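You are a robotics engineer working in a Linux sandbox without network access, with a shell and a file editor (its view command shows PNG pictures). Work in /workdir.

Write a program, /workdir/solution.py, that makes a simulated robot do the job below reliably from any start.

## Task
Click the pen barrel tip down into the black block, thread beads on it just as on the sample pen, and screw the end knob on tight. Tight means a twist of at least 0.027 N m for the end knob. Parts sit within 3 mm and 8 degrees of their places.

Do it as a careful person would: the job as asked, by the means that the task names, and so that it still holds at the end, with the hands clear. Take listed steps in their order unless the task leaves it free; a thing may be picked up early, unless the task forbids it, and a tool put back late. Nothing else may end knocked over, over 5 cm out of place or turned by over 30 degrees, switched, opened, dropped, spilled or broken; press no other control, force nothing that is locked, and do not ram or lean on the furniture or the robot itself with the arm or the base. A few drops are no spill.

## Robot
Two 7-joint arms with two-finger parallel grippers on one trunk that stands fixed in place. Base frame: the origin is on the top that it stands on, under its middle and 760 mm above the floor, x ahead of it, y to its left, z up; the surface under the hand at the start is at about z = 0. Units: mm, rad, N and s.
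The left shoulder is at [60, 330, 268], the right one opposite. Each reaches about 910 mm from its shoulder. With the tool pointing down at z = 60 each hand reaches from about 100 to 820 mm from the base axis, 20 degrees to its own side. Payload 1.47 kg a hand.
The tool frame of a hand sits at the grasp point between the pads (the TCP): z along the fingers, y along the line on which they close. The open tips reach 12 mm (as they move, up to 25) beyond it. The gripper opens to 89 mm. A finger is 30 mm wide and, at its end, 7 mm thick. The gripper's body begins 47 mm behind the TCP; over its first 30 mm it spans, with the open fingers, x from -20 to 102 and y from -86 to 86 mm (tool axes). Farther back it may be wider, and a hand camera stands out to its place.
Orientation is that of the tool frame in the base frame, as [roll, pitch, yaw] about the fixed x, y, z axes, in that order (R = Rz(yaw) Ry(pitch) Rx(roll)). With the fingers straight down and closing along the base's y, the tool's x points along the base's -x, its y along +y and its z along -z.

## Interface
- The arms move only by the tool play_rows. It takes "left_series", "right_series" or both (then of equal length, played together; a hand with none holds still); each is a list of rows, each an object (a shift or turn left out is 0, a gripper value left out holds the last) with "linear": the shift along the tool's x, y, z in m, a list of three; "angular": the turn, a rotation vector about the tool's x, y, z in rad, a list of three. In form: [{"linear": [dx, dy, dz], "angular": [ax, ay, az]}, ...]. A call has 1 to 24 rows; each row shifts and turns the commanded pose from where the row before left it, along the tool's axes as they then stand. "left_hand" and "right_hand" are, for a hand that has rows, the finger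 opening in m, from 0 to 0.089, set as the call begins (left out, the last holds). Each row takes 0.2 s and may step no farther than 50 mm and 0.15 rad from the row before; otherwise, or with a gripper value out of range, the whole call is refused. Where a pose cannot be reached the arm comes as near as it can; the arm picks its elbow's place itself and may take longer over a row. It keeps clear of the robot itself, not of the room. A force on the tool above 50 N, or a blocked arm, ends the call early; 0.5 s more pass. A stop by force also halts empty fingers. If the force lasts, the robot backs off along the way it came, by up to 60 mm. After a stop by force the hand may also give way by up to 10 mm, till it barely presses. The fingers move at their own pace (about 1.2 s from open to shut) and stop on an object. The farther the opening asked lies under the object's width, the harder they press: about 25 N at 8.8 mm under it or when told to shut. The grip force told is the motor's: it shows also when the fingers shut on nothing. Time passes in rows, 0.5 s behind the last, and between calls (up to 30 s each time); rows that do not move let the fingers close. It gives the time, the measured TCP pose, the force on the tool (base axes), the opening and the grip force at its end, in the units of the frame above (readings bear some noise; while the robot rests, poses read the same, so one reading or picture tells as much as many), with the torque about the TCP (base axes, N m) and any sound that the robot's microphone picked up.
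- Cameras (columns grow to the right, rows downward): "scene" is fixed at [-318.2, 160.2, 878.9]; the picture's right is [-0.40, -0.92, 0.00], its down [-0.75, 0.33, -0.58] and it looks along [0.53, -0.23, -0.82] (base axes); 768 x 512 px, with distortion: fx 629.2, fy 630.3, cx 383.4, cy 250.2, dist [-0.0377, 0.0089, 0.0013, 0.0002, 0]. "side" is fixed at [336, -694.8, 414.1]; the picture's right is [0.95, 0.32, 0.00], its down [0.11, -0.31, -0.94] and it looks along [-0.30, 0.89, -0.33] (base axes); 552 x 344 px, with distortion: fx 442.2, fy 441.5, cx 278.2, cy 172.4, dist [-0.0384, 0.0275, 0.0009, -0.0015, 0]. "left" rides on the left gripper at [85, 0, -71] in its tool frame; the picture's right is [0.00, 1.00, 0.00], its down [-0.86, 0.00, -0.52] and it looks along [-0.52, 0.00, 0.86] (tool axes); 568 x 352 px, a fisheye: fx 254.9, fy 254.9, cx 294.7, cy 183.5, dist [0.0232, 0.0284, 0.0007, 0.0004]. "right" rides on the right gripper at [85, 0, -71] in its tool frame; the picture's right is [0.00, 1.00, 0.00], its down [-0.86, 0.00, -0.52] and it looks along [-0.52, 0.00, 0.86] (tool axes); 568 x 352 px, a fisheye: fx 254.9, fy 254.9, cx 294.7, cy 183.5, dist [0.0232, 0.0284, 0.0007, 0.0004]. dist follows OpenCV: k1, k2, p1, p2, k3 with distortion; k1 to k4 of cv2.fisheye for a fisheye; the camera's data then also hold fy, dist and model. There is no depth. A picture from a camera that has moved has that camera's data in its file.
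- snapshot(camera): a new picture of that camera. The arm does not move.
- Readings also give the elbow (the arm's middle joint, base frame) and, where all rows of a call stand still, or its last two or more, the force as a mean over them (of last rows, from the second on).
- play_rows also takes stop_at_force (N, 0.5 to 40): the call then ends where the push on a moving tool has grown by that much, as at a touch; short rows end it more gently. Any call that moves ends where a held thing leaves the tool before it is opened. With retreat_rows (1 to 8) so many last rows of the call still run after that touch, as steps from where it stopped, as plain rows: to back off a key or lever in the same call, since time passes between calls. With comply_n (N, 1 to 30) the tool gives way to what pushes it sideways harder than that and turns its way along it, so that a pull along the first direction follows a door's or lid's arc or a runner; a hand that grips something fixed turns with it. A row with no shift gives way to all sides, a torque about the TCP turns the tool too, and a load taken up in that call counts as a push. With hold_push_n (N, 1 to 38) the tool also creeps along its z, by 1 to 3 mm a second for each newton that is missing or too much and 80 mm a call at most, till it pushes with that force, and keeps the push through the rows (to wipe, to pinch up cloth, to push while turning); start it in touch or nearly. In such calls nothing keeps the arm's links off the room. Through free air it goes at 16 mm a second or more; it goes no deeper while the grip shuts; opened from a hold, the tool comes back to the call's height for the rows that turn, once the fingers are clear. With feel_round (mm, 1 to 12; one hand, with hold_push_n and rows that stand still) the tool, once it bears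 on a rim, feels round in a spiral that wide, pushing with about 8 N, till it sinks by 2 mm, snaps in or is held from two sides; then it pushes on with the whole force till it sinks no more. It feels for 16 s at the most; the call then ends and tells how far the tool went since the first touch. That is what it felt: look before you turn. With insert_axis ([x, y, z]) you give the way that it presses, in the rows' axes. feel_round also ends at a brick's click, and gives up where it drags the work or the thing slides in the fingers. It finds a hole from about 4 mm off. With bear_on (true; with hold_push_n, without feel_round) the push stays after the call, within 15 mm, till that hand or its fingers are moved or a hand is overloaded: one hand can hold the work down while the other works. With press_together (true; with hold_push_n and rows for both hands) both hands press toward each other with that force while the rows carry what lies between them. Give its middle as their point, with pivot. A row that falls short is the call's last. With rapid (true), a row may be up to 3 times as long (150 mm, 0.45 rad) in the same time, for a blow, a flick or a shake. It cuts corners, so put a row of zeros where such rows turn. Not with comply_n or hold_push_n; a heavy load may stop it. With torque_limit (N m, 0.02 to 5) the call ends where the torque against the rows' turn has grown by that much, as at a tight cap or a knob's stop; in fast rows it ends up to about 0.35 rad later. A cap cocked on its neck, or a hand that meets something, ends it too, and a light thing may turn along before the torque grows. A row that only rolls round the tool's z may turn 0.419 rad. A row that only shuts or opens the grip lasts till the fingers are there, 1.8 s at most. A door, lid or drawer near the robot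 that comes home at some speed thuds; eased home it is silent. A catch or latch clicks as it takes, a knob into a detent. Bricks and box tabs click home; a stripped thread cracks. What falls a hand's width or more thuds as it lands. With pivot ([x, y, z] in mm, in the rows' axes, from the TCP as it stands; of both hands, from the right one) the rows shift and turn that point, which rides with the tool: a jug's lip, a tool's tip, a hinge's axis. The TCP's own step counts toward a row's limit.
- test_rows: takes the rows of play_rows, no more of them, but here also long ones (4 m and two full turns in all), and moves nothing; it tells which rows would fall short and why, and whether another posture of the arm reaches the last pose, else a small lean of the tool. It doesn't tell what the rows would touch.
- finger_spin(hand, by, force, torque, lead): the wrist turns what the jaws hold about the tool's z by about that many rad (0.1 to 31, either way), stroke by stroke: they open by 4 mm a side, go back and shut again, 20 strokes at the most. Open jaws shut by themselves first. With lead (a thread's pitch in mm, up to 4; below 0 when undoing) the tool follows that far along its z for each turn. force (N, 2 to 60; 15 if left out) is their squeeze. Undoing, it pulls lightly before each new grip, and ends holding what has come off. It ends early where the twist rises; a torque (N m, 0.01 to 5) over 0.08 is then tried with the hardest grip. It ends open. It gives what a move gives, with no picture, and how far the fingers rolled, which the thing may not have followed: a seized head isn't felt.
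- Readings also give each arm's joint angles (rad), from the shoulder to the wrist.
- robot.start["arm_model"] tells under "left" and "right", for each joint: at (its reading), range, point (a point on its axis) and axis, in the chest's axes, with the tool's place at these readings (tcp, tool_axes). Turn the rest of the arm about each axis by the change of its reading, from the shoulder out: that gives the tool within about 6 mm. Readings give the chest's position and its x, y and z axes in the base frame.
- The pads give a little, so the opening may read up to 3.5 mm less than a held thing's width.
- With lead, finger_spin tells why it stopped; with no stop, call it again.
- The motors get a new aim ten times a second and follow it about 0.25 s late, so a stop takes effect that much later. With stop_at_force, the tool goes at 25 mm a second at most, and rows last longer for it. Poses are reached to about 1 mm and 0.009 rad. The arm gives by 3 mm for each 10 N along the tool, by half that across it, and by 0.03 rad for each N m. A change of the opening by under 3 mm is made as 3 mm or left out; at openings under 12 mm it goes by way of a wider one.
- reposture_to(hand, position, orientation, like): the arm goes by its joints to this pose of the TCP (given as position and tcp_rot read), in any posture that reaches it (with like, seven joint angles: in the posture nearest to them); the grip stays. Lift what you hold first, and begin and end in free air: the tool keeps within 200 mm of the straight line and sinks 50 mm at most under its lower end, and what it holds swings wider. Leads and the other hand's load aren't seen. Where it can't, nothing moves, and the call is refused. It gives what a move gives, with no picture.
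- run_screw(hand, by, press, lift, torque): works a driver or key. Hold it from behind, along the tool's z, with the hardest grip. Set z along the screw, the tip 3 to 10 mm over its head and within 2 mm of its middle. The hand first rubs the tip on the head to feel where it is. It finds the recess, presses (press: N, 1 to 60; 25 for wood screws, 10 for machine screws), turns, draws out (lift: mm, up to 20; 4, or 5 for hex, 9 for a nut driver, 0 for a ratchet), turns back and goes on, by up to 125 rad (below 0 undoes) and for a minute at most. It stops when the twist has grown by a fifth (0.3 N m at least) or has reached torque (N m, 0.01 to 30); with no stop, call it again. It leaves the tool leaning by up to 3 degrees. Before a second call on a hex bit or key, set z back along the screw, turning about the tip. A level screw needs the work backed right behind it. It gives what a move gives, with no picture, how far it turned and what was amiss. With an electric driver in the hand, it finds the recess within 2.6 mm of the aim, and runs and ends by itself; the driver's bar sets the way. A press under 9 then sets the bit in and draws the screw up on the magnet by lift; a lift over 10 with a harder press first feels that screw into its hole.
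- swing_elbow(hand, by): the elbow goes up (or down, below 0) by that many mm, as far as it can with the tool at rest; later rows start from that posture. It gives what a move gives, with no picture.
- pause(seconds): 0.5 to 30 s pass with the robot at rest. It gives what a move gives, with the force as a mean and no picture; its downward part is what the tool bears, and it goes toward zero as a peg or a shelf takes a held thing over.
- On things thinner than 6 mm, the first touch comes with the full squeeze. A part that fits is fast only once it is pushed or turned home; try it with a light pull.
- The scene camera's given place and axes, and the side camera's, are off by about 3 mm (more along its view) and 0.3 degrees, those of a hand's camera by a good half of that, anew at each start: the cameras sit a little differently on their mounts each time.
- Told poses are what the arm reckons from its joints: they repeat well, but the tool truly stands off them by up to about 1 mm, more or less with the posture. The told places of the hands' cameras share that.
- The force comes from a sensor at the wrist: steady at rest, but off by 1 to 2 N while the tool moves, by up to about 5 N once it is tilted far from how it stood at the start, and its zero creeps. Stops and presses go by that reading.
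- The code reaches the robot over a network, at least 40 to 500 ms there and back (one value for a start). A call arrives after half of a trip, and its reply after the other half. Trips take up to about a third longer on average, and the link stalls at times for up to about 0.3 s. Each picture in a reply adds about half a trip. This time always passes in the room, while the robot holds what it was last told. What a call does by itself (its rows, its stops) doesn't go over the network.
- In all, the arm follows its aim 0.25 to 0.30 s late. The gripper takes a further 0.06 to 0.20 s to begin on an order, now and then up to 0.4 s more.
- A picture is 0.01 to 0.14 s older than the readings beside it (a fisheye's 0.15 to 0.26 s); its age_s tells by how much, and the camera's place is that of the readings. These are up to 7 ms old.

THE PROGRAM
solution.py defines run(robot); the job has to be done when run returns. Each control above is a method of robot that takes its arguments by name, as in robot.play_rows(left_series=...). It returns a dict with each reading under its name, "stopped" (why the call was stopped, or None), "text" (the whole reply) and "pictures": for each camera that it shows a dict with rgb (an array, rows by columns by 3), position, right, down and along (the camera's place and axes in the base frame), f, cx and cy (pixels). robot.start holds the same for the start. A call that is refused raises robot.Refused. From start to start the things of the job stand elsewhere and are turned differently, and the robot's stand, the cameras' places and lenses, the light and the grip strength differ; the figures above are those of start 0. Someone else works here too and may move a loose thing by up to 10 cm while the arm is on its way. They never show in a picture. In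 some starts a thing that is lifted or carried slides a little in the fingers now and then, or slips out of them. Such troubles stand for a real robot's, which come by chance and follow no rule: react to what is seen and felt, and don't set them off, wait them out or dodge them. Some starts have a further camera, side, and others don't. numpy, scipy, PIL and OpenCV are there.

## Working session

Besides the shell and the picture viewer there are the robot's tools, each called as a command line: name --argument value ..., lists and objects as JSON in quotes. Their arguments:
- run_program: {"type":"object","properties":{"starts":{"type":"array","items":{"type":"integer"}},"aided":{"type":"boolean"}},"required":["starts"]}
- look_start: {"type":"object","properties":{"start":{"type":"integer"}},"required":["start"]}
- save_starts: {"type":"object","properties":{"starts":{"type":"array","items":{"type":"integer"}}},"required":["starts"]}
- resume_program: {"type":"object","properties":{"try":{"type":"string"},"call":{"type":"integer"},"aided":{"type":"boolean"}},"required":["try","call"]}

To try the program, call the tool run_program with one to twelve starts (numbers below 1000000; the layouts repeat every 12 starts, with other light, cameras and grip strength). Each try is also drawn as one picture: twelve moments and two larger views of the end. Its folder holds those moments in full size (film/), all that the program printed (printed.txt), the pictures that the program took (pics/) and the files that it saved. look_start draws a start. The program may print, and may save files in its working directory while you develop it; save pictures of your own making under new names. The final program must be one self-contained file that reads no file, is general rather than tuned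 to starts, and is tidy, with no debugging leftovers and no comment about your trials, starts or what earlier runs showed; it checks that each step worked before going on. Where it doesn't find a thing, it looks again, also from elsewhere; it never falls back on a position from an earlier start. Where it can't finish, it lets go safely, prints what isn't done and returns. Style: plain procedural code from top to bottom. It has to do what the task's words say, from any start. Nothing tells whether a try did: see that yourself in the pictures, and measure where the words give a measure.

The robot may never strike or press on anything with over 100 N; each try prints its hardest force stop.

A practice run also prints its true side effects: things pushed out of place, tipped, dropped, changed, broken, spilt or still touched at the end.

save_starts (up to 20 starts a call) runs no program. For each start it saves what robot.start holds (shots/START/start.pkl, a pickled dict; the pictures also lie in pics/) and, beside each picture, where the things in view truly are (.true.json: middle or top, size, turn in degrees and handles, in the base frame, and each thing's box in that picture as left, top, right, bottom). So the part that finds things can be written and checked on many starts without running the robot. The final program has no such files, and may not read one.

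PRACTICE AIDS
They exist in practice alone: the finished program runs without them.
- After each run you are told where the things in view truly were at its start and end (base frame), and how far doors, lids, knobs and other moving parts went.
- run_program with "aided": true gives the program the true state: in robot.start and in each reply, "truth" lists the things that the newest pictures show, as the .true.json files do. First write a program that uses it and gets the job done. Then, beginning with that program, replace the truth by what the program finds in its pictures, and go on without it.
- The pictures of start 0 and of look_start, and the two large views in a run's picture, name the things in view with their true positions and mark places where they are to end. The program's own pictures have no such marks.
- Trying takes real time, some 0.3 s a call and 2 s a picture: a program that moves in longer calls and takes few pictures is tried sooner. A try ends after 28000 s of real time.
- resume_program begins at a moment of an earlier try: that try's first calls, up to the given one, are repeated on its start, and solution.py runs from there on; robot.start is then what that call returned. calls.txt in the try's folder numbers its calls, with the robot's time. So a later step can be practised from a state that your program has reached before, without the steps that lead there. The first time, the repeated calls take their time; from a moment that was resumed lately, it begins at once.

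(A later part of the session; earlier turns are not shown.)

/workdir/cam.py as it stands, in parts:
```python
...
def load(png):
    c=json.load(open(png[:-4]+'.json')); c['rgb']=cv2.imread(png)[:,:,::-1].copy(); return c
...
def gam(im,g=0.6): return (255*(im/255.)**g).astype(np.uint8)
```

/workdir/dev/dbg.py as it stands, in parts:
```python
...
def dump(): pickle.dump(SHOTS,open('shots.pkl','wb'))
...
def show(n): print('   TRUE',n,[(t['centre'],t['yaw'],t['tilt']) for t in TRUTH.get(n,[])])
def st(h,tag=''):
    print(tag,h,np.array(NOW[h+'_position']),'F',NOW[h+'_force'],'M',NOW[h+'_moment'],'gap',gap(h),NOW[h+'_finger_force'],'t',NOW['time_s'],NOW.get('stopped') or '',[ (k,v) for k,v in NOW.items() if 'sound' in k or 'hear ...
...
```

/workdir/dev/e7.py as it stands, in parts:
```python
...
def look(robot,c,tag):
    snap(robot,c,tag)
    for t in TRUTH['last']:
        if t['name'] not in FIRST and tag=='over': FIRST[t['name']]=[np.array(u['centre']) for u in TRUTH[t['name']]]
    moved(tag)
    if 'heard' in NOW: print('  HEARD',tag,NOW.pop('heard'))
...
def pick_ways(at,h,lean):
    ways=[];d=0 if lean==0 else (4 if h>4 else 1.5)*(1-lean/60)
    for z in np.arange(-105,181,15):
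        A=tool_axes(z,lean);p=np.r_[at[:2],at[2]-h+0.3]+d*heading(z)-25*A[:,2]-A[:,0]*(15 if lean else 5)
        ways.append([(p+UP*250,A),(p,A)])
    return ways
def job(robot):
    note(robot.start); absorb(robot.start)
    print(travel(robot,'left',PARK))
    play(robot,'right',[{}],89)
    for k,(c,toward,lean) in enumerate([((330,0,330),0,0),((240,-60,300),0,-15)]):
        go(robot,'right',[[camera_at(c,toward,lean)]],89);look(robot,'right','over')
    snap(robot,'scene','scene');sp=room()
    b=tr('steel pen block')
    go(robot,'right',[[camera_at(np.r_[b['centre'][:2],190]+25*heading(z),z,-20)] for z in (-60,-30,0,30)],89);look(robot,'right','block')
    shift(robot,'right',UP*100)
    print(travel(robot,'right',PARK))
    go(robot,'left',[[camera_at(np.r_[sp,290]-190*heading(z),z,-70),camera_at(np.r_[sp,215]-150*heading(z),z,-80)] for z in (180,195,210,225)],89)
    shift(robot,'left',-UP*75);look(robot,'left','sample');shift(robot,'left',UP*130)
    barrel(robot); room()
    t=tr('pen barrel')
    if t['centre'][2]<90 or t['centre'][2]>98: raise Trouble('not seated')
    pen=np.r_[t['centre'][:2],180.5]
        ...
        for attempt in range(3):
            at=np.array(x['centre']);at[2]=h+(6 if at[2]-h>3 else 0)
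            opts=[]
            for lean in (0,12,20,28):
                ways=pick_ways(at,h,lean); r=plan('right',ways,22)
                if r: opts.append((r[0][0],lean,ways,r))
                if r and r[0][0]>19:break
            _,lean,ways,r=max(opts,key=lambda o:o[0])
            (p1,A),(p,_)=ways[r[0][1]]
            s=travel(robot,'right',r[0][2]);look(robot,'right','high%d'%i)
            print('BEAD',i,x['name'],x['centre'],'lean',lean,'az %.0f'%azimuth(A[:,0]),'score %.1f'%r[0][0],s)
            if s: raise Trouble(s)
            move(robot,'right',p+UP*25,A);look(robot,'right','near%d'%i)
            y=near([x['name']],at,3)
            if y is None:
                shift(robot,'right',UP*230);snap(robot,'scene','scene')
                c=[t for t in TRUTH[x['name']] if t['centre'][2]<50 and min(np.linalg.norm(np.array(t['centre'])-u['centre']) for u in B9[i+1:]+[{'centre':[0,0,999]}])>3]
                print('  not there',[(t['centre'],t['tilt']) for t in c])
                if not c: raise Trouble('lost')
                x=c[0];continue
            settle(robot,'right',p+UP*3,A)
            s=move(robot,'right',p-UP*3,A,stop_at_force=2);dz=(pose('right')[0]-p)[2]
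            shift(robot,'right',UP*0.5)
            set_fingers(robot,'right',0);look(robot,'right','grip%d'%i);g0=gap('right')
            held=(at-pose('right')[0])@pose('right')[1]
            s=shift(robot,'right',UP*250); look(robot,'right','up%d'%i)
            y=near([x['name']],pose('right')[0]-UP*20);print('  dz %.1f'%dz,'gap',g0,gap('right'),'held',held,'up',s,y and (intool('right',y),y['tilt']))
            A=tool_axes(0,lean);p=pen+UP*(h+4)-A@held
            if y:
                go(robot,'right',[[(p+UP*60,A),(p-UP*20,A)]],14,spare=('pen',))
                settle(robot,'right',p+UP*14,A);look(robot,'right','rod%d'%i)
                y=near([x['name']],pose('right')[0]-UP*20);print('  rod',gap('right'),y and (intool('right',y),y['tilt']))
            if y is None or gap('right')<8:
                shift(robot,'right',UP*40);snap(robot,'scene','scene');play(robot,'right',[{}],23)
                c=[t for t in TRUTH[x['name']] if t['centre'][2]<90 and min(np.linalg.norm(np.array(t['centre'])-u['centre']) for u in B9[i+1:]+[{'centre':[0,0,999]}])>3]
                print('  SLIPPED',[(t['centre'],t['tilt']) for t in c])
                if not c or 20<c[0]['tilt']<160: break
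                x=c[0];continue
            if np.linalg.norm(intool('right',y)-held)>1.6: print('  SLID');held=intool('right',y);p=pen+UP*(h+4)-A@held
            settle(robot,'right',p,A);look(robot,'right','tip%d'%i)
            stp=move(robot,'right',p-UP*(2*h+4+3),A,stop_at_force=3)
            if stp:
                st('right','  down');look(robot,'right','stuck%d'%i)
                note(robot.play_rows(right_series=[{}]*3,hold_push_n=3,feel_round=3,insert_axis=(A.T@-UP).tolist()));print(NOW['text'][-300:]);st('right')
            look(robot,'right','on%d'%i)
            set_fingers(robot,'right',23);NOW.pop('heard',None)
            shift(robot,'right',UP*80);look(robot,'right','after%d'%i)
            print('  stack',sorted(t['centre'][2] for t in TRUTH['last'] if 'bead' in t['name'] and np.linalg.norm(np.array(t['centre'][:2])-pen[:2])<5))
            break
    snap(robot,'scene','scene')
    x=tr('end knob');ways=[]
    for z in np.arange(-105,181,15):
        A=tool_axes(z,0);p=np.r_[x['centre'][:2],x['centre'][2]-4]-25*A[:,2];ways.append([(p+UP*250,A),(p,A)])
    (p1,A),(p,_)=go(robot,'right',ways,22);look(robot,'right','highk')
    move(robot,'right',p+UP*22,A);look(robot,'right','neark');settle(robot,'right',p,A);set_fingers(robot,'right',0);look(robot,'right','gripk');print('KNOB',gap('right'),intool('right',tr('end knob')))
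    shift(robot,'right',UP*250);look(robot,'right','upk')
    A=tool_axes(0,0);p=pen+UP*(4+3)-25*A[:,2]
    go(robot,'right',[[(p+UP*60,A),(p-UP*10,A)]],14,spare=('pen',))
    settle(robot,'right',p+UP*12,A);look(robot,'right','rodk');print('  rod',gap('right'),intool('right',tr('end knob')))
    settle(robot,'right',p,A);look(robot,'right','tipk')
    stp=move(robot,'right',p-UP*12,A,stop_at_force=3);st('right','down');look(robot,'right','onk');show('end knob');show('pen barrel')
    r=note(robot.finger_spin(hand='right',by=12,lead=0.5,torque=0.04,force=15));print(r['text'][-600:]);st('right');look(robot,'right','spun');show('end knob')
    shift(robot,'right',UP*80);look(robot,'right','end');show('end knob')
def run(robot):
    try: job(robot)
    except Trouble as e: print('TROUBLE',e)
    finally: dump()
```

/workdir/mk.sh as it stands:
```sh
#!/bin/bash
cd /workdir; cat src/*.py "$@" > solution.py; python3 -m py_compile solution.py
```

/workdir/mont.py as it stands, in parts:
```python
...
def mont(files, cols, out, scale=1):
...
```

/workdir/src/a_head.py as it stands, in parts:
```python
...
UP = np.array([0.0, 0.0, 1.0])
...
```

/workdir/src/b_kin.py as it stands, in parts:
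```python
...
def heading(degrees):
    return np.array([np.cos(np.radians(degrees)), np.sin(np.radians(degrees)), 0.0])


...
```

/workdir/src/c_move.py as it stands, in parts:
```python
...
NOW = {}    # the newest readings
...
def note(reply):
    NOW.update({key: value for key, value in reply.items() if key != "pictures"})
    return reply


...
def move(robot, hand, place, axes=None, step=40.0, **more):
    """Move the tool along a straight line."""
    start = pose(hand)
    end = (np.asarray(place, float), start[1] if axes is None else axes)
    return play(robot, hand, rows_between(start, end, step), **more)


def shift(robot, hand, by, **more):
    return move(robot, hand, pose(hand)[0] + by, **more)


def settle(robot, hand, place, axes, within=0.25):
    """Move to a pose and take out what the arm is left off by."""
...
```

run_program --starts '[0]' --aided true

```text
start 0: the program ran to its end; ended at 41 s after 21 calls; force stops 0; side effects: none; picture: runs/018_start0/film.png
truly, at the start (base frame, mm): steel pen block middle [164.0, 2.0, 24.0], turned -104.0 degrees; round bead middle [79.0, 159.0, 12.0], turned -94.0 degrees; spacer bead middle [42.0, 246.0, 9.0], turned -94.0 degrees; round bead middle [125.0, 198.0, 12.0], turned -94.0 degrees; spacer bead middle [33.0, 121.0, 9.0], turned -94.0 degrees; round bead middle [85.0, 243.0, 12.0], turned -94.0 degrees; spacer bead middle [122.0, 156.0, 9.0], turned -94.0 degrees; round bead middle [39.0, 204.0, 12.0], turned -94.0 degrees; spacer bead middle [76.0, 118.0, 9.0], turned -94.0 degrees; round bead middle [118.0, 114.0, 12.0], turned -94.0 degrees; pen barrel middle [93.0, -114.0, 20.0], turned -144.0 degrees; end knob middle [82.0, 201.0, 13.0], turned -94.0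 degrees; beaded pen middle [481.0, 70.0, 13.0], turned -108.0 degrees; mesh gift bag middle [499.0, 43.0, 1.0], turned -90.0 degrees; rainbow slider bag middle [550.0, 50.0, 7.0], turned -90.0 degrees; satin pouch middle [461.0, 30.0, 2.0], turned -90.0 degrees
truly, at the end (base frame, mm): steel pen block middle [164.0, 2.0, 24.0], turned -104.0 degrees; round bead middle [79.0, 159.0, 12.0], turned -94.0 degrees; spacer bead middle [42.0, 246.0, 9.0], turned -94.0 degrees; round bead middle [125.0, 198.0, 12.0], turned -94.0 degrees; spacer bead middle [33.0, 121.0, 9.0], turned -94.0 degrees; round bead middle [85.0, 243.0, 12.0], turned -94.0 degrees; spacer bead middle [122.0, 156.0, 9.0], turned -94.0 degrees; round bead middle [39.0, 204.0, 12.0], turned -94.0 degrees; spacer bead middle [76.0, 118.0, 9.0], turned -94.0 degrees; round bead middle [118.0, 114.0, 12.0], turned -94.0 degrees; pen barrel middle [93.0, -114.0, 20.0], turned -144.0 degrees; end knob middle [82.0, 201.0, 13.0], turned -94.0 degrees; sample pen middle [202.0, 140.0, 100.0], turned -90.0 degrees; bead board middle [80.0, 180.0, 3.0], turned -94.0 degrees; rubber stamp middle [480.0, 550.0, 39.0], turned -80.0 degrees; ink pad middle [460.0, 680.0, 8.0], turned -90.0 degrees
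-52 120 9.5 miss [-2.18 -8.68  8.19]
-47 90 None -11.175373370596699
-52 110 None -8.196538128383326
-47 105 None -5.460849865637091
-42 22 None -1.5099728040424825
```

```bash
cd /workdir && cat >> cam.py <<'E'
def shots(run):
    L=pickle.load(open(f'/workdir/runs/{run}/shots.pkl','rb'))
    for s in L:
        p=s['pic']; p['rgb']=cv2.imdecode(np.frombuffer(p['rgb'],np.uint8),1)[:,:,::-1].copy()
        for k in ('position','right','down','along'): p[k]=np.array(p[k])
    return L
def crop(p,x0,x1,y0,y1,k=3,g=1,label=None):
    im=cv2.resize(gam(p['rgb'][y0:y1,x0:x1,::-1],g),None,fx=k,fy=k,interpolation=cv2.INTER_CUBIC)
    if label: cv2.putText(im,str(label),(3,14),0,0.5,(255,255,255),1)
    return im
E
python3 - <<'E'
from cam import *; from mont import mont
L=shots('010_start1'); print([s['tag'] for s in L])
mont([crop(s['pic'],260,325,100,250,4,0.8,s['tag']) for s in L if s['tag'] in('rod0','rod1','rod2','rod3','rod5','rod7','rod8','rodk','tipk','onk','spun','on5')],6,'v/m1.png')
E
```

```text
['over', 'over', 'scene', 'block', 'sample', 'bar240', 'bar60', 'bargrip', 'barup', 'barhigh', 'bar30', 'bar5', 'barin', 'barback', 'high0', 'near0', 'grip0', 'up0', 'rod0', 'tip0', 'on0', 'after0', 'high1', 'near1', 'grip1', 'up1', 'rod1', 'tip1', 'on1', 'after1', 'high2', 'near2', 'grip2', 'up2', 'rod2', 'tip2', 'on2', 'after2', 'high3', 'near3', 'grip3', 'up3', 'rod3', 'tip3', 'on3', 'after3', 'high4', 'near4', 'grip4', 'up4', 'rod4', 'tip4', 'on4', 'after4', 'high5', 'near5', 'grip5', 'up5', 'rod5', 'tip5', 'stuck5', 'on5', 'after5', 'high6', 'near6', 'grip6', 'up6', 'rod6', 'tip6', 'stuck6', 'on6', 'after6', 'high7', 'near7', 'grip7', 'up7', 'rod7', 'tip7', 'stuck7', 'on7', 'after7', 'high8', 'near8', 'grip8', 'up8', 'rod8', 'tip8', 'stuck8', 'on8', 'after8', 'scene',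 'highk', 'neark', 'gripk', 'upk', 'rodk', 'tipk', 'onk', 'spun', 'end']
```

View /workdir/v/m1.png

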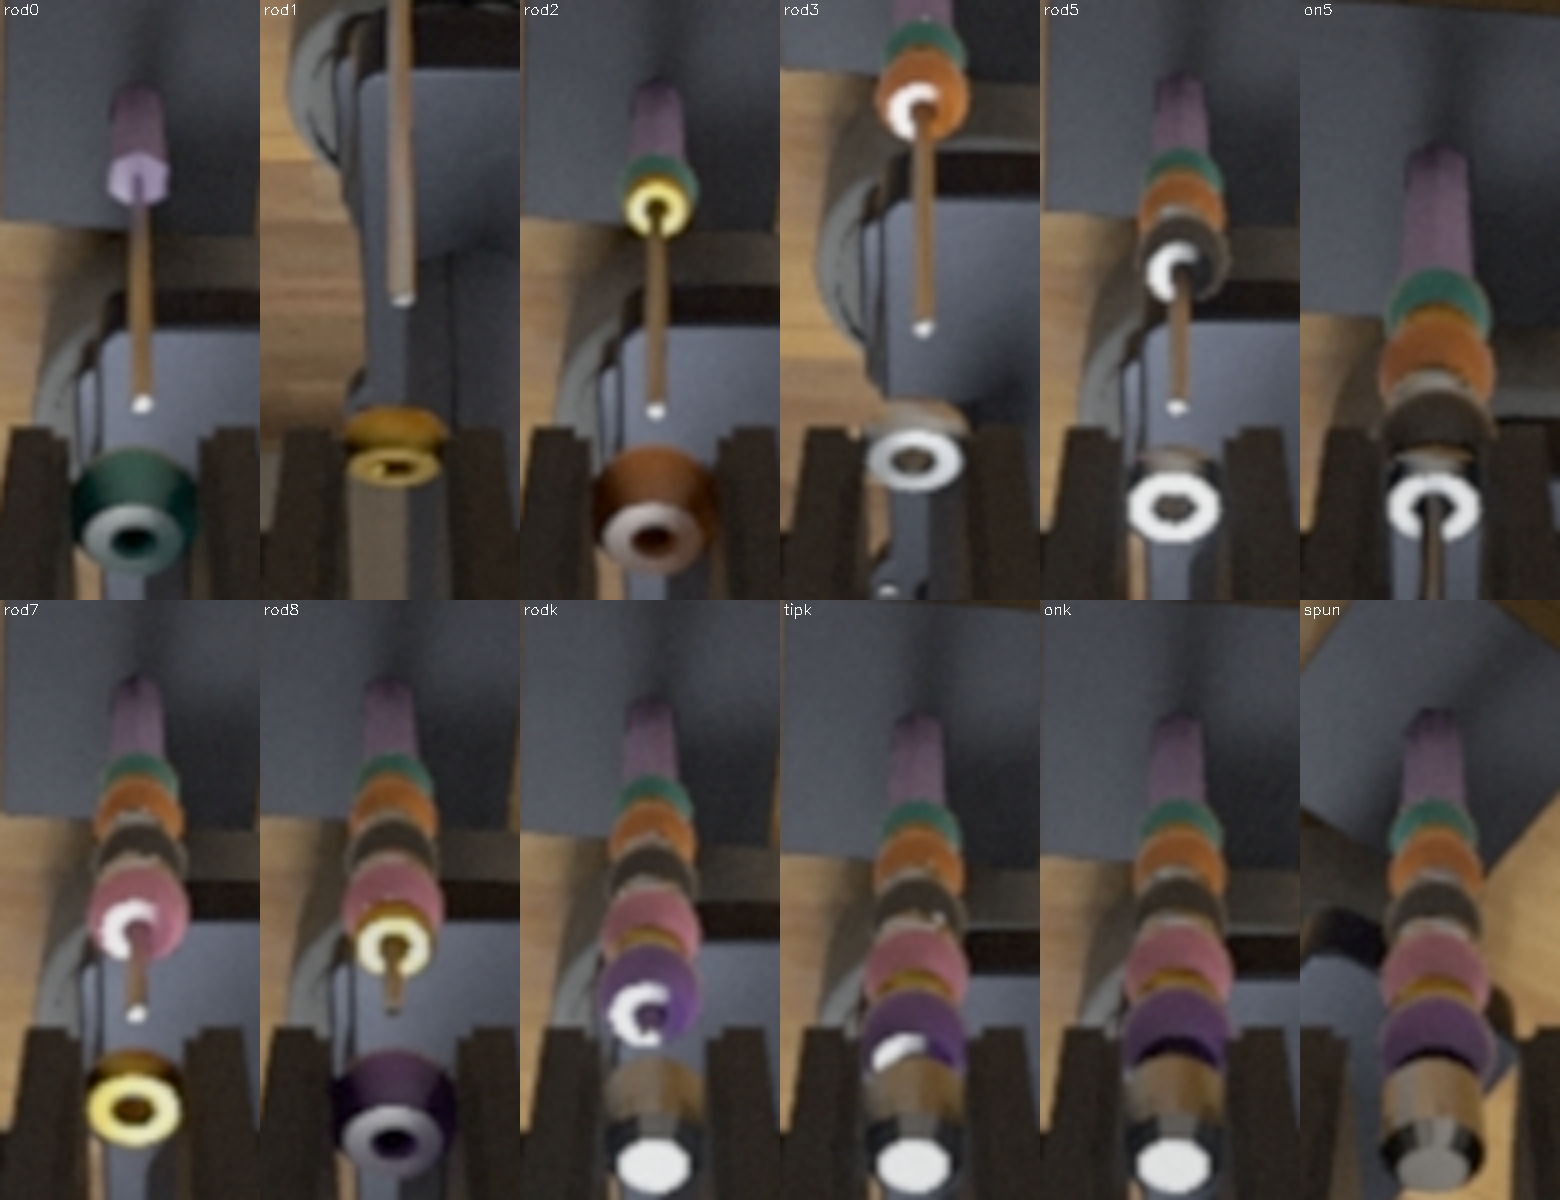

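```bash
cd /workdir && python3 - <<'E'
s=open('dev/e7.py').read()
s=s.replace("ways.append([(p+UP*250,A),(p,A)])\n    return ways","ways.append([(p+UP*250+heading(z)*lean*2,A),(p+UP*25+heading(z)*lean*0.6,A),(p,A)])\n    return ways")
s=s.replace("(p1,A),(p,_)=ways[r[0][1]]\n            s=travel","(p1,A),(p2,_),(p,_)=ways[r[0][1]]\n            if r[0][0]<15: print('SKIP',i,r[0][0]);break\n            s=travel")
s=s.replace("move(robot,'right',p+UP*25,A);look(robot,'right','near%d'%i)","move(robot,'right',p2,A);look(robot,'right','near%d'%i)")
s=s.replace("s=shift(robot,'right',UP*250); look(robot,'right','up%d'%i)","s=move(robot,'right',p2) or move(robot,'right',p1); look(robot,'right','up%d'%i)")
s=s.replace("settle(robot,'right',p,A);look(robot,'right','tip%d'%i)","settle(robot,'right',p,A)")
s=s.replace("stp=move(robot,'right',p-UP*(2*h+4+3),A,stop_at_force=3)","stp=move(robot,'right',p-UP*(2*h+4+(3 if i<8 else -6)),A,stop_at_force=6)")
s=s.replace("print(NOW['text'][-300:]);st('right')","said()")
s=s.replace("            look(robot,'right','on%d'%i)\n","")
s=s.replace("""    r=note(robot.finger_spin(hand='right',by=12,lead=0.5,torque=0.04,force=15));print(r['text'][-600:]);st('right');look(robot,'right','spun');show('end knob')
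""","""    for k in range(4):
        r=note(robot.finger_spin(hand='right',by=31,lead=0.5,torque=0.04,force=15));said();st('right');look(robot,'right','spun');show('end knob')
        if r['fingers rolled']<30: break
""")
s=s.replace("def job(robot):","def said(): print('   |'.join(l for l in NOW['text'].split('\\n') if not l.startswith(('left_','right_','chest','right joints','left joints'))))\ndef job(robot):")
s=s.replace("    finally: dump()","    finally: dump();print('\\n'*60)")
s=s.replace("[(330,0,330),0,0),","XX").replace("((240,-60,300),0,-15)]","((240,-60,300),0,-15),((110,160,310),-45,-10)]")
s=s.replace("190]+25*heading(z),z,-20)] for z in (-60,-30,0,30)]","200]+25*heading(z),z,-20)] for z in (-120,-90,-60,-30,0,30,60,90)]")
open('dev/e7.py','w').write(s)
E
./mk.sh dev/dbg.py dev/e7.py
```

```text
(no output)
```

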